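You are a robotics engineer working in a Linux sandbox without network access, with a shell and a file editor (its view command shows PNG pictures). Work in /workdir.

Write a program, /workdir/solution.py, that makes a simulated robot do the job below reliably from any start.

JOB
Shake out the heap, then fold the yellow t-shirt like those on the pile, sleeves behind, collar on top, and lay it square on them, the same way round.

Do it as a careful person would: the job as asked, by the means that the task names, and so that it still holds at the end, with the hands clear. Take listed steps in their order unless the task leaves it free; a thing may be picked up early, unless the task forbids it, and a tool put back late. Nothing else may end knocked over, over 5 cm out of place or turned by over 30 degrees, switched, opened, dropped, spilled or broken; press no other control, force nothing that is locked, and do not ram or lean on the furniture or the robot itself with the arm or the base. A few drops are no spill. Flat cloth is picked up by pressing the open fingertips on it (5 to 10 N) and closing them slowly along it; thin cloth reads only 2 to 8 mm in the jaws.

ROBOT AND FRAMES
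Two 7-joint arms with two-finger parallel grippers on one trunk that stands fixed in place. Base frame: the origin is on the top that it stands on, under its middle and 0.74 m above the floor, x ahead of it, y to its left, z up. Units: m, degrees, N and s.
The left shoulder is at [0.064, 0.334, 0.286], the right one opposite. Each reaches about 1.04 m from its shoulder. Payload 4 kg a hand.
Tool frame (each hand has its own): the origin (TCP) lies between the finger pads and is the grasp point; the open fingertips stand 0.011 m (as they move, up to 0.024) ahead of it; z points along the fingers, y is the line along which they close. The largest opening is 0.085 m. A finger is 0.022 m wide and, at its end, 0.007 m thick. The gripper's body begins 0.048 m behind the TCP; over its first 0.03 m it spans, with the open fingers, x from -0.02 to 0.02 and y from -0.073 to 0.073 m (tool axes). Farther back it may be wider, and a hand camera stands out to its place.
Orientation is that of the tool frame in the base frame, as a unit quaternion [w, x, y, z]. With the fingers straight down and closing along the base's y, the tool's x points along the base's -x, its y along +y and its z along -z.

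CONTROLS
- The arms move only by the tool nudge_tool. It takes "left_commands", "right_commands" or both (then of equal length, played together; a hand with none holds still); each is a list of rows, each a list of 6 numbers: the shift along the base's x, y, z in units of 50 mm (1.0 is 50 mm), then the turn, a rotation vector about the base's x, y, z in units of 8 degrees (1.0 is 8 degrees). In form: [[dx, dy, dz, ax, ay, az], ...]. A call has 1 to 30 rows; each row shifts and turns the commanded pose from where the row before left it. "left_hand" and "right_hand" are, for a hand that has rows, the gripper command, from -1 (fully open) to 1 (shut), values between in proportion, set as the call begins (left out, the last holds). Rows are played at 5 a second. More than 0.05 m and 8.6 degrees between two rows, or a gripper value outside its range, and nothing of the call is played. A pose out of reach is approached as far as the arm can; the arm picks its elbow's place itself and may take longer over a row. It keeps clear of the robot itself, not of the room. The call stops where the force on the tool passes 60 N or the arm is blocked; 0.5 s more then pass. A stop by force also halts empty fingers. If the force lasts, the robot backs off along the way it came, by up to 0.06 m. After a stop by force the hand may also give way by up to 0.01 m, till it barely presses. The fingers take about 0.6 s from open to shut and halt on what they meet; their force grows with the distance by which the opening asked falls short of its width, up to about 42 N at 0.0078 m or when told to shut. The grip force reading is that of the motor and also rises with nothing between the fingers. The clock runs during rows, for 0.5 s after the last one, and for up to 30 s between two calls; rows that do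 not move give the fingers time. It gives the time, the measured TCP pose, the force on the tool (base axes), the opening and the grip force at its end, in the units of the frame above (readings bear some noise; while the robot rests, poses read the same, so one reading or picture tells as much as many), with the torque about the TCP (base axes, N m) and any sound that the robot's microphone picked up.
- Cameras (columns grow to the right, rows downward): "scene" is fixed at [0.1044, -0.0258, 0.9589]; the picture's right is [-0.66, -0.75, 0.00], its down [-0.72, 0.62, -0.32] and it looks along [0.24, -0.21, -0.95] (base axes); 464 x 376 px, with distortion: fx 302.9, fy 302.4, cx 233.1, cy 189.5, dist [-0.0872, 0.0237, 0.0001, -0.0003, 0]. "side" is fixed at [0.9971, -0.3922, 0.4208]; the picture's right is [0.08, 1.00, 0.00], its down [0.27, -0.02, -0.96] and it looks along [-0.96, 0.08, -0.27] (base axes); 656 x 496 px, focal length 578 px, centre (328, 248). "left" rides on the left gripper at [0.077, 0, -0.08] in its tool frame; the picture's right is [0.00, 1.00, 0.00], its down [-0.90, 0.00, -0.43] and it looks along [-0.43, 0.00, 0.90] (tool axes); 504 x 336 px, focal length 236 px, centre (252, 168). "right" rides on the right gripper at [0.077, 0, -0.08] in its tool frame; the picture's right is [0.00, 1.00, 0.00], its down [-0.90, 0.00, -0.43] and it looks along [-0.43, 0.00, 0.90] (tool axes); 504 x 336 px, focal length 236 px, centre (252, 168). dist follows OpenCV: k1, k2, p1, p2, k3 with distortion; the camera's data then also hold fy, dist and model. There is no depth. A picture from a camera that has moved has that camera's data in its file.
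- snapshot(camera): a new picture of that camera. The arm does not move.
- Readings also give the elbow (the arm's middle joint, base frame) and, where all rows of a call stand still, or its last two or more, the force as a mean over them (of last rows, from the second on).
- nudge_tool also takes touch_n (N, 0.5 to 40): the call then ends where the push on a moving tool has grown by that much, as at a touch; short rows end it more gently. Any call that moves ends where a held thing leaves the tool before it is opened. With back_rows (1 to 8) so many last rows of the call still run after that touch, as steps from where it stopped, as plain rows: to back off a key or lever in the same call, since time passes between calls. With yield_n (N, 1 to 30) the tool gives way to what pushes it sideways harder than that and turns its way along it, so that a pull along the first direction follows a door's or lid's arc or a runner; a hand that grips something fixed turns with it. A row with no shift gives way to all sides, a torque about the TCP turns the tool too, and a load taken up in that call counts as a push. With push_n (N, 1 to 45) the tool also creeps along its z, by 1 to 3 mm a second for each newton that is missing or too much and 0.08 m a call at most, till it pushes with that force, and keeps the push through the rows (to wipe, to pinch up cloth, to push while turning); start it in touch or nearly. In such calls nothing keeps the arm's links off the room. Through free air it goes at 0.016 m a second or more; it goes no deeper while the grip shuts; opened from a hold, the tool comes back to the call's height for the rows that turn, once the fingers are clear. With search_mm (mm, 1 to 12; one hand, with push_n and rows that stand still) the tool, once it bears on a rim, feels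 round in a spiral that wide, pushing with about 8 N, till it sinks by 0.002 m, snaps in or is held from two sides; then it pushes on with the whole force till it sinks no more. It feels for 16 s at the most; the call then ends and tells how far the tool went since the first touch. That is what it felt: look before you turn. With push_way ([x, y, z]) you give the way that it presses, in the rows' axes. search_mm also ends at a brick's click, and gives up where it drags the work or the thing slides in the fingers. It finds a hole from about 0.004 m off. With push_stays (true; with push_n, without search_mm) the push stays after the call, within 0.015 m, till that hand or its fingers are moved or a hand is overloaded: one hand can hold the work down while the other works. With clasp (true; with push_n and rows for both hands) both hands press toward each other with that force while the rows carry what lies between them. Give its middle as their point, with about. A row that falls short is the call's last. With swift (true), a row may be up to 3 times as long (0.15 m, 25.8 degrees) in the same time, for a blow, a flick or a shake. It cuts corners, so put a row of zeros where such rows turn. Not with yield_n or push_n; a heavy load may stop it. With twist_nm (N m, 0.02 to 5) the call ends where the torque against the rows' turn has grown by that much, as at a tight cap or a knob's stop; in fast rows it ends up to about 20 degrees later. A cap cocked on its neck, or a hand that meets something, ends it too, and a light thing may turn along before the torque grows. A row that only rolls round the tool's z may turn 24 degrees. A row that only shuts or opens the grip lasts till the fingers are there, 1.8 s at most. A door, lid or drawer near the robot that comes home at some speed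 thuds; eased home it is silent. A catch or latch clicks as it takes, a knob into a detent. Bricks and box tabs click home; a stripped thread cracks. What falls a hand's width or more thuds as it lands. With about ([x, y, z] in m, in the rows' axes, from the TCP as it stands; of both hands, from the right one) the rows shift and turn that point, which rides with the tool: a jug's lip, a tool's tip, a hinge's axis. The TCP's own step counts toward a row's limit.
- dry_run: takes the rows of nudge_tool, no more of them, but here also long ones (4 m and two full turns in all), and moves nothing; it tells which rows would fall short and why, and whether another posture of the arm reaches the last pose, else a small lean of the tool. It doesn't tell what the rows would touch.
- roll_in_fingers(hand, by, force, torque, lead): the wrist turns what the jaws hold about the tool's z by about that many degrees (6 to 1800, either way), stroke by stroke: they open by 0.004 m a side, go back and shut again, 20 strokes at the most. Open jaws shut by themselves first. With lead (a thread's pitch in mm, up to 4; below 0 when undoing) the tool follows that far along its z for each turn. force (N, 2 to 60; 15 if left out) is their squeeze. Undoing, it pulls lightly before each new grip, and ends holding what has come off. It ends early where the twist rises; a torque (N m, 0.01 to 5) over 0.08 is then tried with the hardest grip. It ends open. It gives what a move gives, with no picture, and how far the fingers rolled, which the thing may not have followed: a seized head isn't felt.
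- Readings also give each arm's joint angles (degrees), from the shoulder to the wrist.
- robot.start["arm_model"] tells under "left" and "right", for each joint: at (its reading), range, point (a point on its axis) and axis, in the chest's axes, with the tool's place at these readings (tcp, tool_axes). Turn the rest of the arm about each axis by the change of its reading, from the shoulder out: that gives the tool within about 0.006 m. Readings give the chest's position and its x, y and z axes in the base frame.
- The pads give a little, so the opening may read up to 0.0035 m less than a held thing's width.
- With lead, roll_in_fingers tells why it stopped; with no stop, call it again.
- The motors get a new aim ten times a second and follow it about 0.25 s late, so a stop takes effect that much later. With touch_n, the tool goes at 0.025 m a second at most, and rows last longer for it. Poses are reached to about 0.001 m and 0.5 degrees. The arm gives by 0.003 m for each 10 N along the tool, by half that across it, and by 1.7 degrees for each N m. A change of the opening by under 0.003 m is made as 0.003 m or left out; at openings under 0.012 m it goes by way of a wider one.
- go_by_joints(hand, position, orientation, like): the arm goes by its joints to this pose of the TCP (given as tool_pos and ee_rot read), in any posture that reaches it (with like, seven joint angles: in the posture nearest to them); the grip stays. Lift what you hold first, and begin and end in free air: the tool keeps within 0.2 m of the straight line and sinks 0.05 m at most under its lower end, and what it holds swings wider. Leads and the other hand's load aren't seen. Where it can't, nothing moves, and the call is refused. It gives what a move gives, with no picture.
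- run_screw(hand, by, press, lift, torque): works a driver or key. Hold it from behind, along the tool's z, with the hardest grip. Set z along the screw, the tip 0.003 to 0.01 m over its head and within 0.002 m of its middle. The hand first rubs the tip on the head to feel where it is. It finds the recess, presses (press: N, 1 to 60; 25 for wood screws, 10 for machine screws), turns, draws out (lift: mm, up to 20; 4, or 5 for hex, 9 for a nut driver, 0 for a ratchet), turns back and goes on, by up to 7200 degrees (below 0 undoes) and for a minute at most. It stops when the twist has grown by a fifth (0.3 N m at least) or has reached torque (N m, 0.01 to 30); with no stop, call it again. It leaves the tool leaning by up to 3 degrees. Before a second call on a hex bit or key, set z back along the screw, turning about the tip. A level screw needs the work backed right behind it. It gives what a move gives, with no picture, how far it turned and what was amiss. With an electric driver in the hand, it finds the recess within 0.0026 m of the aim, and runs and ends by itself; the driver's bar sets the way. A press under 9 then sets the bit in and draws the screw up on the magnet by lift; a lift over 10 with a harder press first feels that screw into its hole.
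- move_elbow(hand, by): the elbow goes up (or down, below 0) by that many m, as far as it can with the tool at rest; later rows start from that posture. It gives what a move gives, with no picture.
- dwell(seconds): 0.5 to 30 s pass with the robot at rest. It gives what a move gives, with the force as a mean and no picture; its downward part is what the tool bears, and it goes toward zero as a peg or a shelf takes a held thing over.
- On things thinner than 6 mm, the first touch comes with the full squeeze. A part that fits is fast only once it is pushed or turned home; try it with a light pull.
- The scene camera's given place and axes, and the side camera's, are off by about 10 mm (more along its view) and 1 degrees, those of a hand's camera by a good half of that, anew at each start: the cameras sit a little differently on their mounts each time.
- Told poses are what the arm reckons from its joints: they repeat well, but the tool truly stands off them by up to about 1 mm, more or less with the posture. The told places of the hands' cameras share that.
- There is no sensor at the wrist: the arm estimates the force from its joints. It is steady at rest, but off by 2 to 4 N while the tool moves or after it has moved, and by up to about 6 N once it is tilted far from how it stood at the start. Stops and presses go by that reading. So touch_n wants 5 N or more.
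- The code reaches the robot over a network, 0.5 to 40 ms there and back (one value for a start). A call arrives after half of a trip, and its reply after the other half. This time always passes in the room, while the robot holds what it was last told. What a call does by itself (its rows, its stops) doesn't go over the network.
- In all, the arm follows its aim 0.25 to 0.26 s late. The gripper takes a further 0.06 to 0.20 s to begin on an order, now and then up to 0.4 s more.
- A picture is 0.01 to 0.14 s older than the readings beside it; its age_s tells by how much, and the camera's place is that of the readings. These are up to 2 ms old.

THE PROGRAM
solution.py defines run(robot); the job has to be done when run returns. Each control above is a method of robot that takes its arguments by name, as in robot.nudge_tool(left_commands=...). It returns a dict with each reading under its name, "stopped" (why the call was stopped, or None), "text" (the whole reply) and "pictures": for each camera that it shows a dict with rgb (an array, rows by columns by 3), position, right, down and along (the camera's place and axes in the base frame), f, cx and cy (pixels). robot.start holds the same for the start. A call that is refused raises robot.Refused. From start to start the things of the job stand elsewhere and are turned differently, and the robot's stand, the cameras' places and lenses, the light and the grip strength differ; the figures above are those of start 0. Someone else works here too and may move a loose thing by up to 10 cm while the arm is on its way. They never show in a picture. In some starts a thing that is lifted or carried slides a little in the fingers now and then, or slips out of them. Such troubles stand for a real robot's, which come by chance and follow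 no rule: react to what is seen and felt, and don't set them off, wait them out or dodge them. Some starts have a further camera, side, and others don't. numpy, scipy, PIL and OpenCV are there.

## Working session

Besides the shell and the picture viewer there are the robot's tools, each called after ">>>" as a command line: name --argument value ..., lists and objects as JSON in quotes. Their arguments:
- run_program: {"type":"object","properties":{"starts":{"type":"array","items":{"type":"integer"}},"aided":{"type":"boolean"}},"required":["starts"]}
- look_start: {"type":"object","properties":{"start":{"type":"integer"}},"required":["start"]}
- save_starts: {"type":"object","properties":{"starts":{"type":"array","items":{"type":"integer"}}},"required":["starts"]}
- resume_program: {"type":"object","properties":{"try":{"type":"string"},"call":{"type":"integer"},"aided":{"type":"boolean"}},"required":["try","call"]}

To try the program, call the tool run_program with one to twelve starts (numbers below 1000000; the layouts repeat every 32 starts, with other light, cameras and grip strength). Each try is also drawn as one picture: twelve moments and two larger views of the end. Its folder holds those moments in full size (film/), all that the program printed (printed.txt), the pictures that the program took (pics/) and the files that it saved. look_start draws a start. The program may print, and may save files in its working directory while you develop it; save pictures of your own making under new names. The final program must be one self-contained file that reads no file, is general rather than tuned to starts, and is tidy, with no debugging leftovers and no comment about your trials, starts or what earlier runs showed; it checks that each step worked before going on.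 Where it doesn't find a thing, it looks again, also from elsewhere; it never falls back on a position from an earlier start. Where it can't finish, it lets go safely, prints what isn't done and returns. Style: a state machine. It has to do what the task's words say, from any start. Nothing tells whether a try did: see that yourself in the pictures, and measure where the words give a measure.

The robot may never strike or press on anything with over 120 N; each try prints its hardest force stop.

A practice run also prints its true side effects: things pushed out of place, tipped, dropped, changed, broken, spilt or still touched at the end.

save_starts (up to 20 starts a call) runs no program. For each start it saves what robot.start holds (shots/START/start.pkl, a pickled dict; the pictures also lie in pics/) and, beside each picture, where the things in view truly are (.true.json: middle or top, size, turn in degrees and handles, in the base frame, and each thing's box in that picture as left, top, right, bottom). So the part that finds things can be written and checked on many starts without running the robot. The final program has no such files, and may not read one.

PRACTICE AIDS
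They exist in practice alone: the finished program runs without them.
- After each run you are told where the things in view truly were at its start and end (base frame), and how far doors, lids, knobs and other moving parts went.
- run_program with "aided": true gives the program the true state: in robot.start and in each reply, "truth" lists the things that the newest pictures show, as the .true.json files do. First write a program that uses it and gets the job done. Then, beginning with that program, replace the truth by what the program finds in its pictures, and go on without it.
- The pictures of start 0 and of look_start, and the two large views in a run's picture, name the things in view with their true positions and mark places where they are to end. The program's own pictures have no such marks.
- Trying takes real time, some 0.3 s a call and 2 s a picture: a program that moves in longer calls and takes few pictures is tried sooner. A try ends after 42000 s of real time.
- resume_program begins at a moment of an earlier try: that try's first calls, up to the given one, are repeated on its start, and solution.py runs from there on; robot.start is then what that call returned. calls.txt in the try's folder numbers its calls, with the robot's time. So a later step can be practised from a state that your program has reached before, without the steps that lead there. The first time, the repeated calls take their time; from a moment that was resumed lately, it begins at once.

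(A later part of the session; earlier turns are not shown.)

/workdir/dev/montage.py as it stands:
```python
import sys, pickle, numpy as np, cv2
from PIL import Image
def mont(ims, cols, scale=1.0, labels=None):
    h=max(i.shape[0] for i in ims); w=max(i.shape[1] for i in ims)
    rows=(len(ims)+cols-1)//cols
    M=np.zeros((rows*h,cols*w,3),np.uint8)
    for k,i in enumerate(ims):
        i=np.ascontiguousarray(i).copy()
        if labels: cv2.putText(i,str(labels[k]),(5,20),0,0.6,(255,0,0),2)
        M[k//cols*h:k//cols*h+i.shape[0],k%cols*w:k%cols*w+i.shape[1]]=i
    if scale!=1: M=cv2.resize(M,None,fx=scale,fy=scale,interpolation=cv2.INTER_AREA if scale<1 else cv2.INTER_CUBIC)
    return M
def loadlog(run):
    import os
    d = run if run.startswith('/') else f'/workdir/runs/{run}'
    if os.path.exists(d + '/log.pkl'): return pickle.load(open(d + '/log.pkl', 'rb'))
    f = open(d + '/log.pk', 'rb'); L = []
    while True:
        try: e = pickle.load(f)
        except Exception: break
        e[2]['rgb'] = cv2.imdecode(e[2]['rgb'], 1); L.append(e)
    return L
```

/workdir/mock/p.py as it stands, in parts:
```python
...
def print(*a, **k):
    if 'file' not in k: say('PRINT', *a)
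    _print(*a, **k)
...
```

>>> run_program --starts '[0,1,19,11,20,4]' --aided true

```text
start 0: the program ran to its end; ended at 186 s after 220 calls; force stops 0; side effects: tw tee is still touched; picture: runs/016_start0/film.png
truly, at the start (base frame, m): yellow t-shirt middle [0.324, -0.142, 0.035], its own corners (two of the hem, then the upper outer ends) [[0.243, -0.138, 0.002], [0.319, -0.119, 0.001], [0.341, -0.24, 0.001], [0.263, -0.069, 0.003]], the middle of its top edge [0.415, -0.195, 0.002], 17% lying open; blue plug middle [0.345, -0.614, 0.006], turned 90.0 degrees; red plug middle [0.307, -0.626, 0.006], turned 90.0 degrees; yellow plug middle [0.269, -0.614, 0.006], turned 90.0 degrees; brown plug middle [0.231, -0.626, 0.006], turned 90.0 degrees; green plug middle [0.193, -0.602, 0.006], turned 90.0 degrees
truly, at the end (base frame, m): yellow t-shirt middle [0.281, -0.08, 0.014], its own corners (two of the hem, then the upper outer ends) [[0.419, -0.028, 0.005], [0.205, 0.154, 0.066], [0.421, 0.104, 0.014], [0.225, -0.378, 0.001]], the middle of its top edge [0.212, -0.093, 0.019], 43% lying open; folded green t-shirt middle [0.367, 0.311, 0.01], turned 87.0 degrees; folded blue t-shirt middle [0.375, 0.314, 0.031], turned 90.0 degrees
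LAY_OUT: the laid shirt shows no known outline.
LAY_OUT: the laid shirt shows no known outline.
LAY_OUT: the laid shirt shows no known outline.
halted at RECOVER

start 1: the program ran to its end; ended at 225 s after 276 calls; force stops 0; side effects: none; picture: runs/016_start1/film.png
truly, at the start (base frame, m): yellow t-shirt middle [0.325, -0.164, 0.037], its own corners (two of the hem, then the upper outer ends) [[0.337, -0.232, 0.002], [0.307, -0.187, 0.002], [0.315, -0.054, 0.001], [0.388, -0.178, 0.005]], the middle of its top edge [0.332, -0.13, 0.058], 16% lying open; blue plug middle [0.345, -0.614, 0.006], turned 90.0 degrees; red plug middle [0.307, -0.626, 0.006], turned 90.0 degrees; yellow plug middle [0.269, -0.614, 0.006], turned 90.0 degrees; brown plug middle [0.231, -0.626, 0.006], turned 90.0 degrees; green plug middle [0.193, -0.602, 0.006], turned 90.0 degrees; folded blue t-shirt middle [0.373, 0.204, 0.031], turned 84.0 degrees
truly, at the end (base frame, m): yellow t-shirt middle [0.384, 0.201, 0.058], its own corners (two of the hem, then the upper outer ends) [[0.285, 0.166, 0.055], [0.28, 0.263, 0.058], [0.366, 0.193, 0.059], [0.345, 0.19, 0.071]], the middle of its top edge [0.273, 0.227, 0.054], 27% lying open; folded blue t-shirt middle [0.373, 0.204, 0.031], turned 84.0 degrees; folded green t-shirt middle [0.364, 0.206, 0.01], turned 82.0 degrees
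The shirt lies folded on the pile.

start 19: the program ran to its end; ended at 255 s after 322 calls; force stops 0; side effects: none; picture: runs/016_start19/film.png
truly, at the start (base frame, m): yellow t-shirt middle [0.305, -0.14, 0.037], its own corners (two of the hem, then the upper outer ends) [[0.293, -0.072, 0.002], [0.323, -0.117, 0.002], [0.315, -0.25, 0.001], [0.242, -0.126, 0.005]], the middle of its top edge [0.298, -0.174, 0.058], 16% lying open; blue plug middle [0.345, -0.614, 0.006], turned 90.0 degrees; red plug middle [0.307, -0.626, 0.006], turned 90.0 degrees; yellow plug middle [0.269, -0.614, 0.006], turned 90.0 degrees; brown plug middle [0.231, -0.626, 0.006], turned 90.0 degrees; green plug middle [0.193, -0.602, 0.006], turned 90.0 degrees; folded blue t-shirt middle [0.307, 0.212, 0.031], turned 80.0 degrees
truly, at the end (base frame, m): yellow t-shirt middle [0.349, 0.213, 0.047], its own corners (two of the hem, then the upper outer ends) [[0.236, 0.14, 0.068], [0.246, 0.25, 0.066], [0.313, 0.174, 0.054], [0.455, 0.204, 0.001]], the middle of its top edge [0.373, 0.32, 0.045], 36% lying open; folded blue t-shirt middle [0.307, 0.212, 0.031], turned 80.0 degrees; folded green t-shirt middle [0.297, 0.216, 0.01], turned 77.0 degrees
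INSPECT: the shirt does not lie square on the pile.
halted at RECOVER

start 11: the program ran to its end; ended at 335 s after 419 calls; force stops 0; side effects: tw tee is still touched; picture: runs/016_start11/film.png
truly, at the start (base frame, m): yellow t-shirt middle [0.324, -0.142, 0.035], its own corners (two of the hem, then the upper outer ends) [[0.243, -0.138, 0.002], [0.319, -0.119, 0.001], [0.341, -0.24, 0.001], [0.263, -0.069, 0.003]], the middle of its top edge [0.415, -0.195, 0.002], 17% lying open; blue plug middle [0.345, -0.614, 0.006], turned 90.0 degrees; red plug middle [0.307, -0.626, 0.006], turned 90.0 degrees; yellow plug middle [0.269, -0.614, 0.006], turned 90.0 degrees; brown plug middle [0.231, -0.626, 0.006], turned 90.0 degrees; green plug middle [0.193, -0.602, 0.006], turned 90.0 degrees; folded blue t-shirt middle [0.296, 0.205, 0.031], turned 97.0 degrees; folded green t-shirt middle [0.284, 0.195, 0.01], turned 95.0 degrees
truly, at the end (base frame, m): yellow t-shirt middle [0.389, -0.094, 0.083], its own corners (two of the hem, then the upper outer ends) [[0.389, -0.141, 0.173], [0.412, -0.023, 0.178], [0.399, -0.11, 0.074], [0.413, -0.113, 0.11]], the middle of its top edge [0.45, -0.093, 0.165], 14% lying open; folded blue t-shirt middle [0.296, 0.205, 0.031], turned 97.0 degrees; folded green t-shirt middle [0.284, 0.195, 0.01], turned 95.0 degrees
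TAKE_TIPS: a corner is not where it should be.
STACK: the packet's lower half does not come along.
halted at RECOVER

start 20: the program ran to its end; ended at 259 s after 304 calls; force stops 0; side effects: none; picture: runs/016_start20/film.png
truly, at the start (base frame, m): yellow t-shirt middle [0.306, -0.162, 0.035], its own corners (two of the hem, then the upper outer ends) [[0.387, -0.167, 0.002], [0.311, -0.185, 0.001], [0.289, -0.064, 0.001], [0.367, -0.235, 0.003]], the middle of its top edge [0.215, -0.109, 0.002], 17% lying open; blue plug middle [0.345, -0.614, 0.006], turned 90.0 degrees; red plug middle [0.307, -0.626, 0.006], turned 90.0 degrees; yellow plug middle [0.269, -0.614, 0.006], turned 90.0 degrees; brown plug middle [0.231, -0.626, 0.006], turned 90.0 degrees; green plug middle [0.193, -0.602, 0.006], turned 90.0 degrees
truly, at the end (base frame, m): yellow t-shirt middle [0.297, 0.367, 0.058], its own corners (two of the hem, then the upper outer ends) [[0.388, 0.469, 0.002], [0.181, 0.386, 0.046], [0.303, 0.357, 0.042], [0.272, 0.271, 0.042]], the middle of its top edge [0.163, 0.336, 0.043], 28% lying open; folded blue t-shirt middle [0.276, 0.348, 0.031], turned 100.0 degrees; folded green t-shirt middle [0.265, 0.336, 0.01], turned 97.0 degrees
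The shirt lies folded on the pile.

start 4: the program ran to its end; ended at 209 s after 222 calls; force stops 0; side effects: tw tee is still touched; picture: runs/016_start4/film.png
truly, at the start (base frame, m): yellow t-shirt middle [0.305, -0.14, 0.037], its own corners (two of the hem, then the upper outer ends) [[0.293, -0.072, 0.002], [0.323, -0.117, 0.002], [0.315, -0.25, 0.001], [0.242, -0.126, 0.005]], the middle of its top edge [0.298, -0.174, 0.058], 16% lying open; blue plug middle [0.345, -0.614, 0.006], turned 90.0 degrees; red plug middle [0.307, -0.626, 0.006], turned 90.0 degrees; yellow plug middle [0.269, -0.614, 0.006], turned 90.0 degrees; brown plug middle [0.231, -0.626, 0.006], turned 90.0 degrees; green plug middle [0.193, -0.602, 0.006], turned 90.0 degrees
truly, at the end (base frame, m): yellow t-shirt middle [0.247, -0.133, 0.018], its own corners (two of the hem, then the upper outer ends) [[0.494, -0.302, 0.007], [0.373, 0.02, 0.002], [0.158, 0.084, 0.053], [0.167, -0.343, 0.011]], the middle of its top edge [0.215, -0.078, 0.036], 54% lying open; folded green t-shirt middle [0.349, 0.264, 0.01], turned 76.0 degrees; folded blue t-shirt middle [0.359, 0.261, 0.031], turned 78.0 degrees
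LAY_OUT: the laid shirt shows no known outline.
LAY_OUT: the laid shirt shows no known outline.
LAY_OUT: the laid shirt shows no known outline.
halted at RECOVER
```

```bash
cd /workdir; for s in 0 1 19 11 20 4; do echo "== $s"; grep "STATE\|PRINT\|SHORT\|> fit\|stop [^N]\|mounting" runs/016_start$s/log.txt | cut -c1-150; tail -5 runs/016_start$s/log.txt | grep -o "real [0-9]*" ; done
```

```text
== 0
STATE CALIBRATE t 0.0 face_up False span None grabs 0
   > mounting_error (array([ 1.1, -1.7, -2.3]), array([-0.02, -0.55, -0.15]))
   > mounting_error (array([1.7, 2.1, 9. ]), array([-0.42, -0.08,  0.53]))
STATE SURVEY t 11.5 face_up False span None grabs 0
STATE PICK_UP t 15.4 face_up False span None grabs 0
STATE REGRASP t 35.0 face_up False span None grabs 0
STATE REGRASP t 48.1 face_up False span None grabs 1
STATE REGRASP t 59.4 face_up False span None grabs 2
STATE LAY_OUT t 73.0 face_up False span 0.48159930978945736 grabs 3
   > fit (np.float64(0.025), '[0.251, -0.161] 6.0', 'print', 0)
   > fit (np.float64(0.0158), '[0.123, -0.048] -18.0', 'print', 0)
   > fit (np.float64(0.0149), '[0.111, -0.147] 12.0', 'print', 0)
PRINT LAY_OUT: the laid shirt shows no known outline.
STATE RECOVER t 83.2 face_up False span 0.48159930978945736 grabs 3
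STATE REGRASP t 95.2 face_up False span 0.48159930978945736 grabs 1
STATE REGRASP t 107.9 face_up False span 0.48159930978945736 grabs 2
STATE LAY_OUT t 121.0 face_up False span 0.4871795874430682 grabs 3
   > fit (np.float64(0.0264), '[0.261, -0.151] 16.0', 'print', 0)
   > fit (np.float64(0.0269), '[0.13, -0.058] -18.0', 'print', 0)
   > fit (np.float64(0.0218), '[0.094, -0.083] 18.0', 'print', 0)
PRINT LAY_OUT: the laid shirt shows no known outline.
STATE RECOVER t 131.5 face_up False span 0.4871795874430682 grabs 3
STATE REGRASP t 138.3 face_up False span 0.4871795874430682 grabs 1
STATE REGRASP t 153.5 face_up False span 0.4871795874430682 grabs 2
STATE LAY_OUT t 173.6 face_up False span 0.48824818011684706 grabs 3
   > fit (np.float64(0.0219), '[0.251, -0.117] 14.0', 'print', 90)
   > fit (np.float64(0.0141), '[0.105, -0.04] 0.0', 'print', 90)
   > fit (np.float64(0.0149), '[0.106, -0.12] 18.0', 'print', 90)
PRINT LAY_OUT: the laid shirt shows no known outline.
STATE RECOVER t 185.6 face_up False span 0.48824818011684706 grabs 3
PRINT halted at RECOVER
== 1
STATE CALIBRATE t 0.0 face_up False span None grabs 0
   > mounting_error (array([-2.7,  3.3,  6.9]), array([ 0.05,  0.63, -0.44]))
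   > mounting_error (array([ 6.8,  6.6, -4.3]), array([-0.01,  0.51,  0.25]))
STATE SURVEY t 11.3 face_up False span None grabs 0
STATE PICK_UP t 19.5 face_up False span None grabs 0
STATE REGRASP t 37.2 face_up False span None grabs 0
STATE REGRASP t 52.4 face_up False span None grabs 1
STATE REGRASP t 67.7 face_up False span None grabs 2
STATE LAY_OUT t 83.7 face_up False span 0.49 grabs 3
   > fit (np.float64(0.015), '[0.12, -0.15] 14.0', 'print', 0)
   > fit (np.float64(0.0201), '[0.174, -0.03] -12.0', 'print', 0)
   > fit (np.float64(0.0035), '[0.201, -0.098] -8.0', 'print', 0)
STATE TAKE_TIPS t 96.0 face_up False span 0.49 grabs 3
STATE LAY_OUT t 104.1 face_up False span 0.46 grabs 3
   > fit (np.float64(0.0023), '[0.121, -0.145] -2.0', 'print', 0)
   > fit (np.float64(0.0136), '[0.199, -0.17] 18.0', 'print', 0)
   > fit (np.float64(0.0136), '[0.197, -0.137] -18.0', 'print', 0)
STATE TAKE_HEM t 115.3 face_up False span 0.46 grabs 3
STATE DRAPE t 133.5 face_up False span 0.306 grabs 3
STATE FOLD_LEFT t 146.8 face_up False span 0.306 grabs 3
STATE FOLD_RIGHT t 161.7 face_up False span 0.306 grabs 3
STATE FOLD_HALF t 177.3 face_up False span 0.306 grabs 3
STATE STACK t 196.2 face_up False span 0.306 grabs 3
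STATE INSPECT t 220.7 face_up False span 0.306 grabs 3
PRINT The shirt lies folded on the pile.
== 19
STATE CALIBRATE t 0.0 face_up False span None grabs 0
   > mounting_error (array([ 2.1, -0.3,  7.8]), array([-0.39, -0.37,  0.26]))
   > mounting_error (array([-0.3, -3.3, -4.5]), array([0.43, 0.09, 0.02]))
STATE SURVEY t 11.5 face_up False span None grabs 0
STATE PICK_UP t 21.2 face_up False span None grabs 0
STATE REGRASP t 37.9 face_up False span None grabs 0
STATE REGRASP t 50.7 face_up False span None grabs 1
STATE REGRASP t 66.6 face_up False span None grabs 2
STATE LAY_OUT t 86.2 face_up False span 0.4899293402184944 grabs 3
   > fit (np.float64(0.0153), '[0.14, -0.161] 18.0', 'print', 0)
   > fit (np.float64(0.0194), '[0.256, -0.047] -12.0', 'print', 0)
   > fit (np.float64(0.0029), '[0.215, -0.1] -4.0', 'print', 0)
STATE TAKE_TIPS t 97.5 face_up False span 0.4899293402184944 grabs 3
STATE LAY_OUT t 105.7 face_up False span 0.46 grabs 3
   > fit (np.float64(0.0027), '[0.105, -0.154] 4.0', 'print', 0)
   > fit (np.float64(0.0122), '[0.185, -0.147] 18.0', 'print', 0)
   > fit (np.float64(0.0108), '[0.192, -0.128] -16.0', 'print', 0)
STATE TAKE_HEM t 116.7 face_up False span 0.46 grabs 3
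STATE DRAPE t 134.9 face_up False span 0.306 grabs 3
STATE FOLD_LEFT t 148.9 face_up False span 0.306 grabs 3
STATE FOLD_RIGHT t 164.3 face_up False span 0.306 grabs 3
STATE FOLD_HALF t 182.8 face_up False span 0.306 grabs 3
STATE STACK t 202.7 face_up False span 0.306 grabs 3
STATE STACK t 223.7 face_up False span 0.306 grabs 3
STATE INSPECT t 248.8 face_up False span 0.306 grabs 3
PRINT INSPECT: the shirt does not lie square on the pile.
STATE RECOVER t 255.0 face_up False span 0.306 grabs 3
PRINT halted at RECOVER
== 11
STATE CALIBRATE t 0.0 face_up False span None grabs 0
   > mounting_error (array([-0.1,  1.3,  5.3]), array([ 0.  ,  0.58, -0.52]))
   > mounting_error (array([ -0. ,  -7.5, -15.8]), array([ 0.3 , -0.24, -0.31]))
STATE SURVEY t 11.5 face_up False span None grabs 0
STATE PICK_UP t 23.0 face_up False span None grabs 0
STATE REGRASP t 41.0 face_up False span None grabs 0
STATE REGRASP t 53.9 face_up False span None grabs 1
STATE REGRASP t 68.8 face_up False span None grabs 2
STATE LAY_OUT t 85.0 face_up False span 0.4407859254628105 grabs 3
   > fit (np.float64(0.0238), '[0.21, -0.166] 0.0', 'print', 0)
   > fit (np.float64(0.0072), '[0.144, -0.125] -16.0', 'print', 0)
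   > fit (np.float64(0.0137), '[0.151, -0.213] 18.0', 'print', 0)
STATE TAKE_TIPS t 97.8 face_up False span 0.4407859254628105 grabs 3
PRINT TAKE_TIPS: a corner is not where it should be.
STATE RECOVER t 101.4 face_up False span 0.4407859254628105 grabs 3
STATE SURVEY t 101.4 face_up False span 0.4407859254628105 grabs 3
STATE PICK_UP t 104.5 face_up False span 0.4407859254628105 grabs 3
121 PICK_UP nudge 9 touch_n=6 t 114.2 real 3475 stop stopped in row 9 (left hand): the force on the tool changed by as much as was asked; the commande
STATE REGRASP t 123.6 face_up False span 0.4407859254628105 grabs 0
STATE REGRASP t 141.8 face_up False span 0.4407859254628105 grabs 1
STATE LAY_OUT t 161.5 face_up False span 0.49 grabs 2
   > fit (np.float64(0.0243), '[0.234, -0.164] -10.0', 'print', 0)
   > fit (np.float64(0.0094), '[0.136, -0.086] -10.0', 'print', 0)
   > fit (np.float64(0.0172), '[0.143, -0.157] -2.0', 'print', 0)
STATE TAKE_TIPS t 171.9 face_up False span 0.49 grabs 2
STATE LAY_OUT t 183.4 face_up False span 0.4023734532824137 grabs 2
   > fit (np.float64(0.0025), '[0.129, -0.183] 6.0', 'print', 382)
   > fit (np.float64(0.0158), '[0.197, -0.164] 18.0', 'print', 382)
   > fit (np.float64(0.0184), '[0.197, -0.135] -18.0', 'print', 382)
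STATE TAKE_HEM t 193.6 face_up False span 0.4023734532824137 grabs 2
STATE DRAPE t 212.4 face_up False span 0.306 grabs 2
STATE FOLD_LEFT t 222.2 face_up False span 0.306 grabs 2
STATE FOLD_RIGHT t 240.5 face_up False span 0.306 grabs 2
STATE FOLD_HALF t 256.0 face_up False span 0.306 grabs 2
STATE STACK t 275.4 face_up False span 0.306 grabs 2
STATE STACK t 296.9 face_up False span 0.306 grabs 2
STATE STACK t 320.8 face_up False span 0.306 grabs 2
PRINT STACK: the packet's lower half does not come along.
STATE RECOVER t 334.9 face_up False span 0.306 grabs 2
PRINT halted at RECOVER
== 20
STATE CALIBRATE t 0.0 face_up False span None grabs 0
   > mounting_error (array([  2.5,  -0.3, -10.5]), array([0.21, 0.47, 0.1 ]))
   > mounting_error (array([-0.1, -6.9,  1.8]), array([-0.08,  0.  ,  0.16]))
STATE SURVEY t 10.3 face_up False span None grabs 0
STATE PICK_UP t 21.1 face_up False span None grabs 0
STATE REGRASP t 40.2 face_up False span None grabs 0
STATE REGRASP t 52.1 face_up False span None grabs 1
STATE LAY_OUT t 66.2 face_up False span 0.4795427086003088 grabs 2
   > fit (np.float64(0.0203), '[0.216, -0.105] -6.0', 'print', 0)
   > fit (np.float64(0.0061), '[0.144, -0.073] 2.0', 'print', 0)
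   > fit (np.float64(0.0189), '[0.18, -0.15] 14.0', 'print', 0)
STATE TAKE_TIPS t 77.7 face_up False span 0.4795427086003088 grabs 2
   > _misses SHORT 0.007 at 8 of 8
STATE LAY_OUT t 89.9 face_up False span 0.44948025842895406 grabs 2
   > fit (np.float64(0.0028), '[0.125, -0.144] -2.0', 'print', 0)
   > fit (np.float64(0.0144), '[0.198, -0.17] 18.0', 'print', 0)
   > fit (np.float64(0.015), '[0.195, -0.141] -18.0', 'print', 0)
STATE TAKE_HEM t 99.1 face_up False span 0.44948025842895406 grabs 2
   > _misses SHORT 0.007 at 8 of 8
STATE DRAPE t 116.0 face_up False span 0.306 grabs 2
STATE FOLD_LEFT t 127.1 face_up False span 0.306 grabs 2
STATE FOLD_RIGHT t 157.3 face_up False span 0.306 grabs 2
   > _misses SHORT 0.007 at 8 of 8
STATE FOLD_HALF t 185.4 face_up False span 0.306 grabs 2
STATE STACK t 204.1 face_up False span 0.306 grabs 2
STATE STACK t 227.7 face_up False span 0.306 grabs 2
STATE INSPECT t 256.3 face_up False span 0.306 grabs 2
PRINT The shirt lies folded on the pile.
== 4
STATE CALIBRATE t 0.0 face_up False span None grabs 0
   > mounting_error (array([-3.4,  5.1, 12.9]), array([ 0.19, -0.22,  0.37]))
   > mounting_error (array([-0.2, -4. , -8.5]), array([ 0.16, -0.13,  0.16]))
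STATE SURVEY t 11.3 face_up False span None grabs 0
STATE PICK_UP t 19.7 face_up False span None grabs 0
STATE REGRASP t 38.2 face_up False span None grabs 0
STATE REGRASP t 51.7 face_up False span None grabs 1
STATE LAY_OUT t 69.1 face_up False span 0.47743669461109606 grabs 2
   > fit (np.float64(0.0241), '[0.241, -0.044] 4.0', 'print', 19)
   > fit (np.float64(0.017), '[0.123, -0.06] -4.0', 'print', 19)
   > fit (np.float64(0.0093), '[0.111, -0.145] 10.0', 'print', 19)
STATE TAKE_TIPS t 79.5 face_up False span 0.47743669461109606 grabs 2
STATE LAY_OUT t 88.8 face_up False span 0.4 grabs 2
   > fit (np.float64(0.0152), '[0.102, -0.232] 18.0', 'print', 273)
   > fit (np.float64(0.0222), '[0.134, -0.169] 18.0', 'print', 273)
   > fit (np.float64(0.0116), '[0.179, -0.166] -2.0', 'print', 273)
PRINT LAY_OUT: the laid shirt shows no known outline.
STATE RECOVER t 98.8 face_up False span 0.4 grabs 2
STATE REGRASP t 109.2 face_up False span 0.4 grabs 1
STATE LAY_OUT t 122.8 face_up False span 0.489637277587753 grabs 2
   > fit (np.float64(0.023), '[0.241, -0.038] 4.0', 'print', 0)
   > fit (np.float64(0.0178), '[0.119, -0.031] -8.0', 'print', 0)
   > fit (np.float64(0.0045), '[0.122, -0.125] 6.0', 'print', 0)
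STATE TAKE_TIPS t 134.4 face_up False span 0.489637277587753 grabs 2
STATE LAY_OUT t 144.4 face_up False span 0.4 grabs 2
   > fit (np.float64(0.0171), '[0.093, -0.236] 18.0', 'print', 168)
   > fit (np.float64(0.0214), '[0.117, -0.181] 18.0', 'print', 168)
   > fit (np.float64(0.0118), '[0.17, -0.181] 0.0', 'print', 168)
PRINT LAY_OUT: the laid shirt shows no known outline.
STATE RECOVER t 156.2 face_up False span 0.4 grabs 2
STATE REGRASP t 163.7 face_up False span 0.4 grabs 1
STATE LAY_OUT t 178.2 face_up False span 0.4846555492025062 grabs 2
   > fit (np.float64(0.0232), '[0.24, -0.043] 0.0', 'print', 0)
   > fit (np.float64(0.0178), '[0.126, -0.03] -16.0', 'print', 0)
   > fit (np.float64(0.0046), '[0.116, -0.129] 4.0', 'print', 0)
STATE TAKE_TIPS t 189.5 face_up False span 0.4846555492025062 grabs 2
STATE LAY_OUT t 198.2 face_up False span 0.4 grabs 2
   > fit (np.float64(0.0178), '[0.083, -0.238] 18.0', 'print', 107)
   > fit (np.float64(0.0204), '[0.119, -0.189] 18.0', 'print', 107)
   > fit (np.float64(0.012), '[0.163, -0.185] -2.0', 'print', 107)
PRINT LAY_OUT: the laid shirt shows no known outline.
STATE RECOVER t 208.8 face_up False span 0.4 grabs 2
PRINT halted at RECOVER
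```

```bash
cd /workdir; cat dev/endv.py; python3 dev/endv.py 016_start1 016_start19 016_start20
```

```text
"""endv.py run ... : the last INSPECT picture in the true pile's frame, with its rectangle"""
import sys; sys.path.insert(0,'/workdir/dev')
from montage import *
import final as F
ims=[];lab=[]; ppm=1500; H=0.165
for run in sys.argv[1:]:
    run,_,sel=run.partition(':'); L=loadlog(run)
    idx=[int(i) for i in sel.split(',')] if sel else [i for i,l in enumerate(L) if l[0]=='INSPECT' and l[1]=='left'][-1:]
    for i in idx:
        pic=L[i][2]; t=[t for l in L[:i+1] for t in l[3] or [] if 'blue t' in t['name']][-1]; fr=F.Frame(t['centre'][:2],t['yaw']-90)
        z=0.05 if L[i][0].startswith('INSPECT') else 0.032
        u,v=np.meshgrid(np.arange(H,-H,-1/ppm),np.arange(H,-H,-1/ppm)); P=fr.xy(np.dstack([u,v])); c,r=F.project(pic,np.dstack([P,np.full(u.shape,z)]))
        im=cv2.remap(pic['rgb'],c.astype(np.float32),r.astype(np.float32),cv2.INTER_CUBIC)
        for m,col in((0,(255,0,0)),(0.025,(0,255,255)),(-0.025,(0,255,255))):
            a,b=0.1075+m,0.122+m; cv2.rectangle(im,(int((H-a)*ppm),int((H-b)*ppm)),(int((H+a)*ppm),int((H+b)*ppm)),col,1)
        ims.append(im); lab.append(f'{run} {i}')
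        if z==0.05:
            uv=fr.uv(F.Shirt(pic,z).points); e=np.percentile(uv,[0.2,99.8],axis=0); rf,size=F.rectangle(F.Shirt(pic,z).points,fr.heading)
            y=[t for t in L[i][3] if 'yellow t' in t['name']][0]
            print(run,'edges off (near,far,right,left)',np.round([e[0,1]+.122,e[1,1]-.122,e[0,0]+.1075,e[1,0]-.1075],3),'size',size.round(3),'turn %.1f'%(rf.heading-fr.heading),'neck',fr.uv(np.array(y['neck'])).round(3),'top',y['top_z'],'mid',fr.uv(np.array(y['centre'])).round(3))
Image.fromarray(mont(ims,4,1,lab)).save('/workdir/view/a.png')
016_start1 edges off (near,far,right,left) [ 0.015 -0.002 -0.007  0.001] size [0.223 0.226] turn 1.2 neck [ 0.012 -0.102] top 0.086 mid [-0.002  0.011]
016_start19 edges off (near,far,right,left) [ 0.011  0.039 -0.016  0.026] size [0.253 0.275] turn 3.8 neck [0.118 0.046] top 0.092 mid [0.008 0.041]
016_start20 edges off (near,far,right,left) [ 0.002  0.006 -0.     0.004] size [0.216 0.251] turn 1.8 neck [ 0.008 -0.113] top 0.09 mid [0.015 0.024]
```

View /workdir/view/a.png

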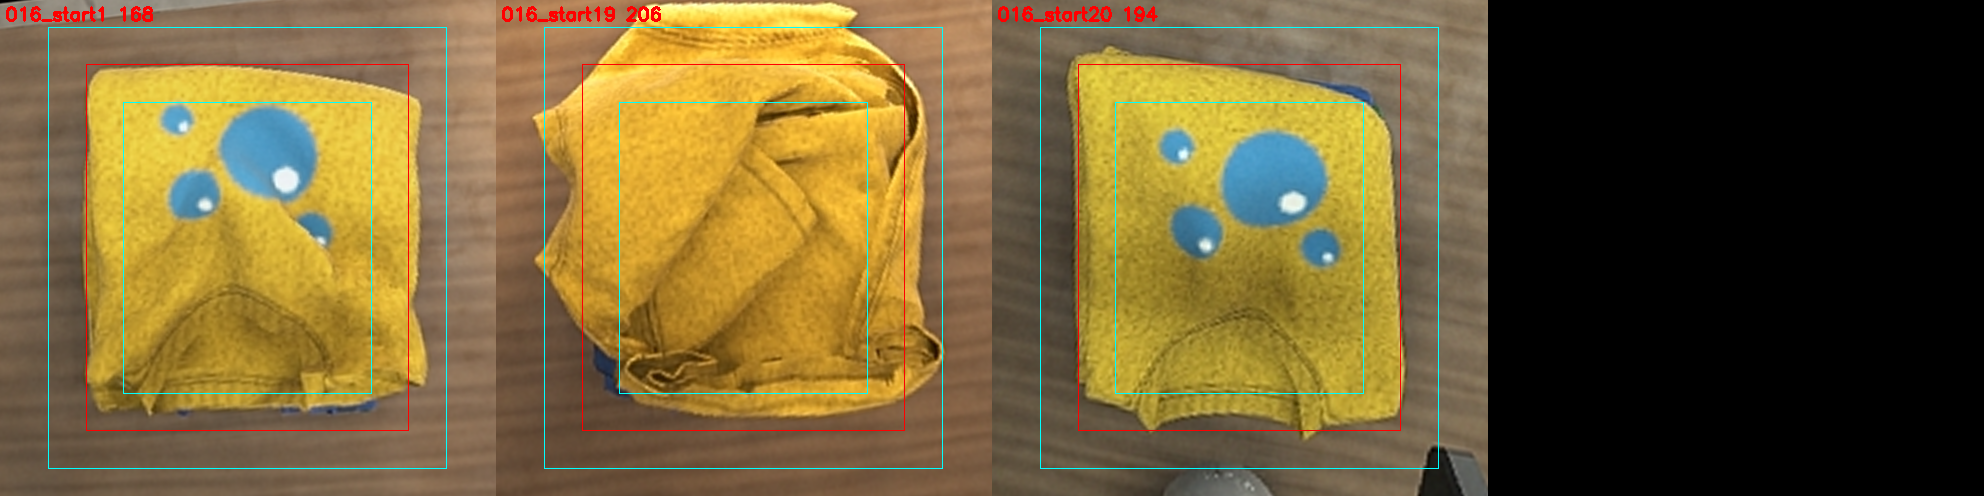

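```bash
cd /workdir; cat dev/show.py; cat dev/crop.py; python3 - <<'E'
import sys; sys.path.insert(0,'dev')
from montage import *
for r in ['016_start19','016_start11','016_start20','016_start1']:
    L=loadlog(r); print(r,[(i,l[0],l[1]) for i,l in enumerate(L) if l[0].startswith(('FOLD_HALF','STACK'))])
E
```

```text
import sys,glob; sys.path.insert(0,'/workdir/dev')
from montage import *
# usage: show.py out cols scale run:idx,idx ...
out,cols,scale=sys.argv[1],int(sys.argv[2]),float(sys.argv[3]); ims=[];lab=[]
for a in sys.argv[4:]:
    run,_,sel=a.partition(':'); L=loadlog(run)
    if sel and sel[0] in '-0123456789': idx=[int(i) for i in sel.split(',')]
    else: idx=[i for i,l in enumerate(L) if not sel or any(x in l[0]+' '+l[1] for x in sel.split(','))]
    for i in idx:
        im=L[i][2]['rgb']; ims.append(cv2.resize(im,None,fx=504/im.shape[1],fy=504/im.shape[1],interpolation=cv2.INTER_AREA)); lab.append(f'{run[-2:]} {i} {L[i][0]}')
Image.fromarray(mont(ims,cols,scale,lab)).save(f'/workdir/view/{out}.png')
import sys; sys.path.insert(0,'/workdir/dev')
from montage import *
# crop.py cols size half run:idx,..  -- crops round the yellow cloth
cols,size,half=int(sys.argv[1]),int(sys.argv[2]),int(sys.argv[3]); ims=[];lab=[]
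for a in sys.argv[4:]:
    run,_,sel=a.partition(':'); L=loadlog(run)
    if sel and sel[0] in '-0123456789': idx=[int(i) for i in sel.split(',')]
    else: idx=[i for i,l in enumerate(L) if not sel or any(x in l[0]+' '+l[1] for x in sel.split(','))]
    for i in idx:
        im=L[i][2]['rgb']; f=im.astype(np.float32)+6
        m=(np.log(f[...,1]/f[...,2])-1.5*np.abs(np.log(f[...,0]/f[...,1])-0.15)>0.5)
        m=cv2.morphologyEx(m.astype(np.uint8),cv2.MORPH_OPEN,np.ones((5,5),np.uint8))
        r,c=np.nonzero(m)
        if len(r)==0: r,c=np.array([im.shape[0]//2]),np.array([im.shape[1]//2])
        cy,cx=(r.min()+r.max())//2,(c.min()+c.max())//2
        h=half or int(max(np.ptp(r),np.ptp(c))*0.6+8)
        p=cv2.copyMakeBorder(im,h,h,h,h,cv2.BORDER_CONSTANT)[cy:cy+2*h,cx:cx+2*h]
        ims.append(cv2.resize(p,(size,size),interpolation=cv2.INTER_CUBIC)); lab.append(f'{run[-2:]} {i} {L[i][0]} {L[i][1]}')
Image.fromarray(mont(ims,cols,1,lab)).save('/workdir/view/a.png')
016_start19 [(109, 'FOLD_HALFw', 'side'), (110, 'FOLD_HALFw', 'side'), (111, 'FOLD_HALFw', 'side'), (112, 'FOLD_HALFw', 'side'), (113, 'FOLD_HALFw', 'side'), (114, 'FOLD_HALF', 'left'), (115, 'FOLD_HALF', 'right'), (116, 'FOLD_HALFw', 'side'), (117, 'FOLD_HALFw', 'side'), (118, 'FOLD_HALFw', 'side'), (119, 'FOLD_HALFw', 'side'), (120, 'FOLD_HALF', 'right'), (121, 'STACK', 'left'), (122, 'STACKw', 'scene'), (123, 'STACKw', 'side'), (124, 'STACKw', 'left'), (125, 'STACKw', 'right'), (126, 'STACKw', 'scene'), (127, 'STACKw', 'side'), (128, 'STACKw', 'left'), (129, 'STACKw', 'right'), (130, 'STACKw', 'scene'), (131, 'STACKw', 'side'), (132, 'STACKw', 'left'), (133, 'STACKw', 'right'), (134, 'STACKw', 'scene'), (135, 'STACKw', 'side'), (136, 'STACKw', 'left'), (137, 'STACKw', 'right'), (138, 'STACKw', 'scene'),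 (139, 'STACKw', 'side'), (140, 'STACKw', 'left'), (141, 'STACKw', 'right'), (142, 'STACK', 'left'), (143, 'STACK', 'right'), (144, 'STACKw', 'scene'), (145, 'STACKw', 'side'), (146, 'STACKw', 'left'), (147, 'STACKw', 'right'), (148, 'STACKw', 'scene'), (149, 'STACKw', 'side'), (150, 'STACKw', 'left'), (151, 'STACKw', 'right'), (152, 'STACKw', 'scene'), (153, 'STACKw', 'side'), (154, 'STACKw', 'left'), (155, 'STACKw', 'right'), (156, 'STACKw', 'scene'), (157, 'STACKw', 'side'), (158, 'STACKw', 'left'), (159, 'STACKw', 'right'), (160, 'STACK', 'right'), (161, 'STACK', 'left'), (162, 'STACKw', 'scene'), (163, 'STACKw', 'side'), (164, 'STACKw', 'left'), (165, 'STACKw', 'right'), (166, 'STACKw', 'scene'), (167, 'STACKw', 'side'), (168, 'STACKw', 'left'), (169, 'STACKw', 'right'), (170, 'STACKw', 'scene'), (171, 'STACKw', 'side'), (172, 'STACKw', 'left'), (173, 'STACKw', 'right'), (174, 'STACKw', 'scene'), (175, 'STACKw', 'side'), (176, 'STACKw', 'left'), (177, 'STACKw', 'right'), (178, 'STACKw', 'scene'), (179, 'STACKw', 'side'), (180, 'STACKw', 'left'), (181, 'STACKw', 'right'), (182, 'STACK', 'left'), (183, 'STACK', 'right'), (184, 'STACKw', 'scene'), (185, 'STACKw', 'side'), (186, 'STACKw', 'left'), (187, 'STACKw', 'right'), (188, 'STACK', 'left'), (189, 'STACKw', 'scene'), (190, 'STACKw', 'side'), (191, 'STACKw', 'left'), (192, 'STACKw', 'right'), (193, 'STACKw', 'scene'), (194, 'STACKw', 'side'), (195, 'STACKw', 'left'), (196, 'STACKw', 'right'), (197, 'STACKw', 'scene'), (198, 'STACKw', 'side'), (199, 'STACKw', 'left'), (200, 'STACKw', 'right'), (201, 'STACKw', 'scene'), (202, 'STACKw', 'side'), (203, 'STACKw', 'left'), (204, 'STACKw', 'right')]
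016_start11 [(155, 'FOLD_HALFw', 'side'), (156, 'FOLD_HALFw', 'side'), (157, 'FOLD_HALFw', 'side'), (158, 'FOLD_HALFw', 'side'), (159, 'FOLD_HALFw', 'side'), (160, 'FOLD_HALF', 'left'), (161, 'FOLD_HALF', 'right'), (162, 'FOLD_HALFw', 'side'), (163, 'FOLD_HALFw', 'side'), (164, 'FOLD_HALFw', 'side'), (165, 'FOLD_HALFw', 'side'), (166, 'FOLD_HALF', 'right'), (167, 'STACK', 'left'), (168, 'STACKw', 'scene'), (169, 'STACKw', 'side'), (170, 'STACKw', 'left'), (171, 'STACKw', 'right'), (172, 'STACKw', 'scene'), (173, 'STACKw', 'side'), (174, 'STACKw', 'left'), (175, 'STACKw', 'right'), (176, 'STACKw', 'scene'), (177, 'STACKw', 'side'), (178, 'STACKw', 'left'), (179, 'STACKw', 'right'), (180, 'STACKw', 'scene'), (181, 'STACKw', 'side'), (182, 'STACKw', 'left'), (183, 'STACKw', 'right'), (184, 'STACKw', 'scene'), (185, 'STACKw', 'side'), (186, 'STACKw', 'left'), (187, 'STACKw', 'right'), (188, 'STACK', 'left'), (189, 'STACK', 'right'), (190, 'STACKw', 'scene'), (191, 'STACKw', 'side'), (192, 'STACKw', 'left'), (193, 'STACKw', 'right'), (194, 'STACKw', 'scene'), (195, 'STACKw', 'side'), (196, 'STACKw', 'left'), (197, 'STACKw', 'right'), (198, 'STACKw', 'scene'), (199, 'STACKw', 'side'), (200, 'STACKw', 'left'), (201, 'STACKw', 'right'), (202, 'STACKw', 'scene'), (203, 'STACKw', 'side'), (204, 'STACKw', 'left'), (205, 'STACKw', 'right'), (206, 'STACK', 'right'), (207, 'STACK', 'left'), (208, 'STACKw', 'scene'), (209, 'STACKw', 'side'), (210, 'STACKw', 'left'), (211, 'STACKw', 'right'), (212, 'STACKw', 'scene'), (213, 'STACKw', 'side'), (214, 'STACKw', 'left'), (215, 'STACKw', 'right'), (216, 'STACKw', 'scene'), (217, 'STACKw', 'side'), (218, 'STACKw', 'left'), (219, 'STACKw', 'right'), (220, 'STACKw', 'scene'), (221, 'STACKw', 'side'), (222, 'STACKw', 'left'), (223, 'STACKw', 'right'),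 (224, 'STACKw', 'scene'), (225, 'STACKw', 'side'), (226, 'STACKw', 'left'), (227, 'STACKw', 'right'), (228, 'STACK', 'left'), (229, 'STACK', 'right'), (230, 'STACKw', 'scene'), (231, 'STACKw', 'side'), (232, 'STACKw', 'left'), (233, 'STACKw', 'right'), (234, 'STACKw', 'scene'), (235, 'STACKw', 'side'), (236, 'STACKw', 'left'), (237, 'STACKw', 'right'), (238, 'STACKw', 'scene'), (239, 'STACKw', 'side'), (240, 'STACKw', 'left'), (241, 'STACKw', 'right'), (242, 'STACKw', 'scene'), (243, 'STACKw', 'side'), (244, 'STACKw', 'left'), (245, 'STACKw', 'right'), (246, 'STACK', 'right'), (247, 'STACK', 'left'), (248, 'STACKw', 'scene'), (249, 'STACKw', 'side'), (250, 'STACKw', 'left'), (251, 'STACKw', 'right'), (252, 'STACKw', 'scene'), (253, 'STACKw', 'side'), (254, 'STACKw', 'left'), (255, 'STACKw', 'right'), (256, 'STACKw', 'scene'), (257, 'STACKw', 'side'), (258, 'STACKw', 'left'), (259, 'STACKw', 'right'), (260, 'STACKw', 'scene'), (261, 'STACKw', 'side'), (262, 'STACKw', 'left'), (263, 'STACKw', 'right'), (264, 'STACKw', 'scene'), (265, 'STACKw', 'side'), (266, 'STACKw', 'left'), (267, 'STACKw', 'right'), (268, 'STACK', 'left'), (269, 'STACK', 'right')]
016_start20 [(97, 'FOLD_HALFw', 'side'), (98, 'FOLD_HALFw', 'side'), (99, 'FOLD_HALFw', 'side'), (100, 'FOLD_HALFw', 'side'), (101, 'FOLD_HALFw', 'side'), (102, 'FOLD_HALF', 'left'), (103, 'FOLD_HALF', 'right'), (104, 'FOLD_HALFw', 'side'), (105, 'FOLD_HALFw', 'side'), (106, 'FOLD_HALFw', 'side'), (107, 'FOLD_HALFw', 'side'), (108, 'FOLD_HALF', 'right'), (109, 'STACK', 'left'), (110, 'STACKw', 'scene'), (111, 'STACKw', 'side'), (112, 'STACKw', 'left'), (113, 'STACKw', 'right'), (114, 'STACKw', 'scene'), (115, 'STACKw', 'side'), (116, 'STACKw', 'left'), (117, 'STACKw', 'right'), (118, 'STACKw', 'scene'), (119, 'STACKw', 'side'),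 (120, 'STACKw', 'left'), (121, 'STACKw', 'right'), (122, 'STACKw', 'scene'), (123, 'STACKw', 'side'), (124, 'STACKw', 'left'), (125, 'STACKw', 'right'), (126, 'STACKw', 'scene'), (127, 'STACKw', 'side'), (128, 'STACKw', 'left'), (129, 'STACKw', 'right'), (130, 'STACK', 'left'), (131, 'STACK', 'right'), (132, 'STACKw', 'scene'), (133, 'STACKw', 'side'), (134, 'STACKw', 'left'), (135, 'STACKw', 'right'), (136, 'STACKw', 'scene'), (137, 'STACKw', 'side'), (138, 'STACKw', 'left'), (139, 'STACKw', 'right'), (140, 'STACKw', 'scene'), (141, 'STACKw', 'side'), (142, 'STACKw', 'left'), (143, 'STACKw', 'right'), (144, 'STACKw', 'scene'), (145, 'STACKw', 'side'), (146, 'STACKw', 'left'), (147, 'STACKw', 'right'), (148, 'STACK', 'right'), (149, 'STACK', 'left'), (150, 'STACKw', 'scene'), (151, 'STACKw', 'side'), (152, 'STACKw', 'left'), (153, 'STACKw', 'right'), (154, 'STACKw', 'scene'), (155, 'STACKw', 'side'), (156, 'STACKw', 'left'), (157, 'STACKw', 'right'), (158, 'STACKw', 'scene'), (159, 'STACKw', 'side'), (160, 'STACKw', 'left'), (161, 'STACKw', 'right'), (162, 'STACKw', 'scene'), (163, 'STACKw', 'side'), (164, 'STACKw', 'left'), (165, 'STACKw', 'right'), (166, 'STACKw', 'scene'), (167, 'STACKw', 'side'), (168, 'STACKw', 'left'), (169, 'STACKw', 'right'), (170, 'STACK', 'left'), (171, 'STACK', 'right'), (172, 'STACKw', 'scene'), (173, 'STACKw', 'side'), (174, 'STACKw', 'left'), (175, 'STACKw', 'right'), (176, 'STACK', 'left'), (177, 'STACKw', 'scene'), (178, 'STACKw', 'side'), (179, 'STACKw', 'left'), (180, 'STACKw', 'right'), (181, 'STACKw', 'scene'), (182, 'STACKw', 'side'), (183, 'STACKw', 'left'), (184, 'STACKw', 'right'), (185, 'STACKw', 'scene'), (186, 'STACKw', 'side'), (187, 'STACKw', 'left'), (188, 'STACKw', 'right'), (189, 'STACKw', 'scene'), (190, 'STACKw', 'side'),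 (191, 'STACKw', 'left'), (192, 'STACKw', 'right')]
016_start1 [(111, 'FOLD_HALFw', 'side'), (112, 'FOLD_HALFw', 'side'), (113, 'FOLD_HALFw', 'side'), (114, 'FOLD_HALFw', 'side'), (115, 'FOLD_HALFw', 'side'), (116, 'FOLD_HALF', 'left'), (117, 'FOLD_HALF', 'right'), (118, 'FOLD_HALFw', 'side'), (119, 'FOLD_HALFw', 'side'), (120, 'FOLD_HALFw', 'side'), (121, 'FOLD_HALFw', 'side'), (122, 'FOLD_HALF', 'right'), (123, 'STACK', 'left'), (124, 'STACKw', 'scene'), (125, 'STACKw', 'side'), (126, 'STACKw', 'left'), (127, 'STACKw', 'right'), (128, 'STACKw', 'scene'), (129, 'STACKw', 'side'), (130, 'STACKw', 'left'), (131, 'STACKw', 'right'), (132, 'STACKw', 'scene'), (133, 'STACKw', 'side'), (134, 'STACKw', 'left'), (135, 'STACKw', 'right'), (136, 'STACKw', 'scene'), (137, 'STACKw', 'side'), (138, 'STACKw', 'left'), (139, 'STACKw', 'right'), (140, 'STACKw', 'scene'), (141, 'STACKw', 'side'), (142, 'STACKw', 'left'), (143, 'STACKw', 'right'), (144, 'STACK', 'left'), (145, 'STACK', 'right'), (146, 'STACKw', 'scene'), (147, 'STACKw', 'side'), (148, 'STACKw', 'left'), (149, 'STACKw', 'right'), (150, 'STACK', 'left'), (151, 'STACKw', 'scene'), (152, 'STACKw', 'side'), (153, 'STACKw', 'left'), (154, 'STACKw', 'right'), (155, 'STACKw', 'scene'), (156, 'STACKw', 'side'), (157, 'STACKw', 'left'), (158, 'STACKw', 'right'), (159, 'STACKw', 'scene'), (160, 'STACKw', 'side'), (161, 'STACKw', 'left'), (162, 'STACKw', 'right'), (163, 'STACKw', 'scene'), (164, 'STACKw', 'side'), (165, 'STACKw', 'left'), (166, 'STACKw', 'right')]
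```

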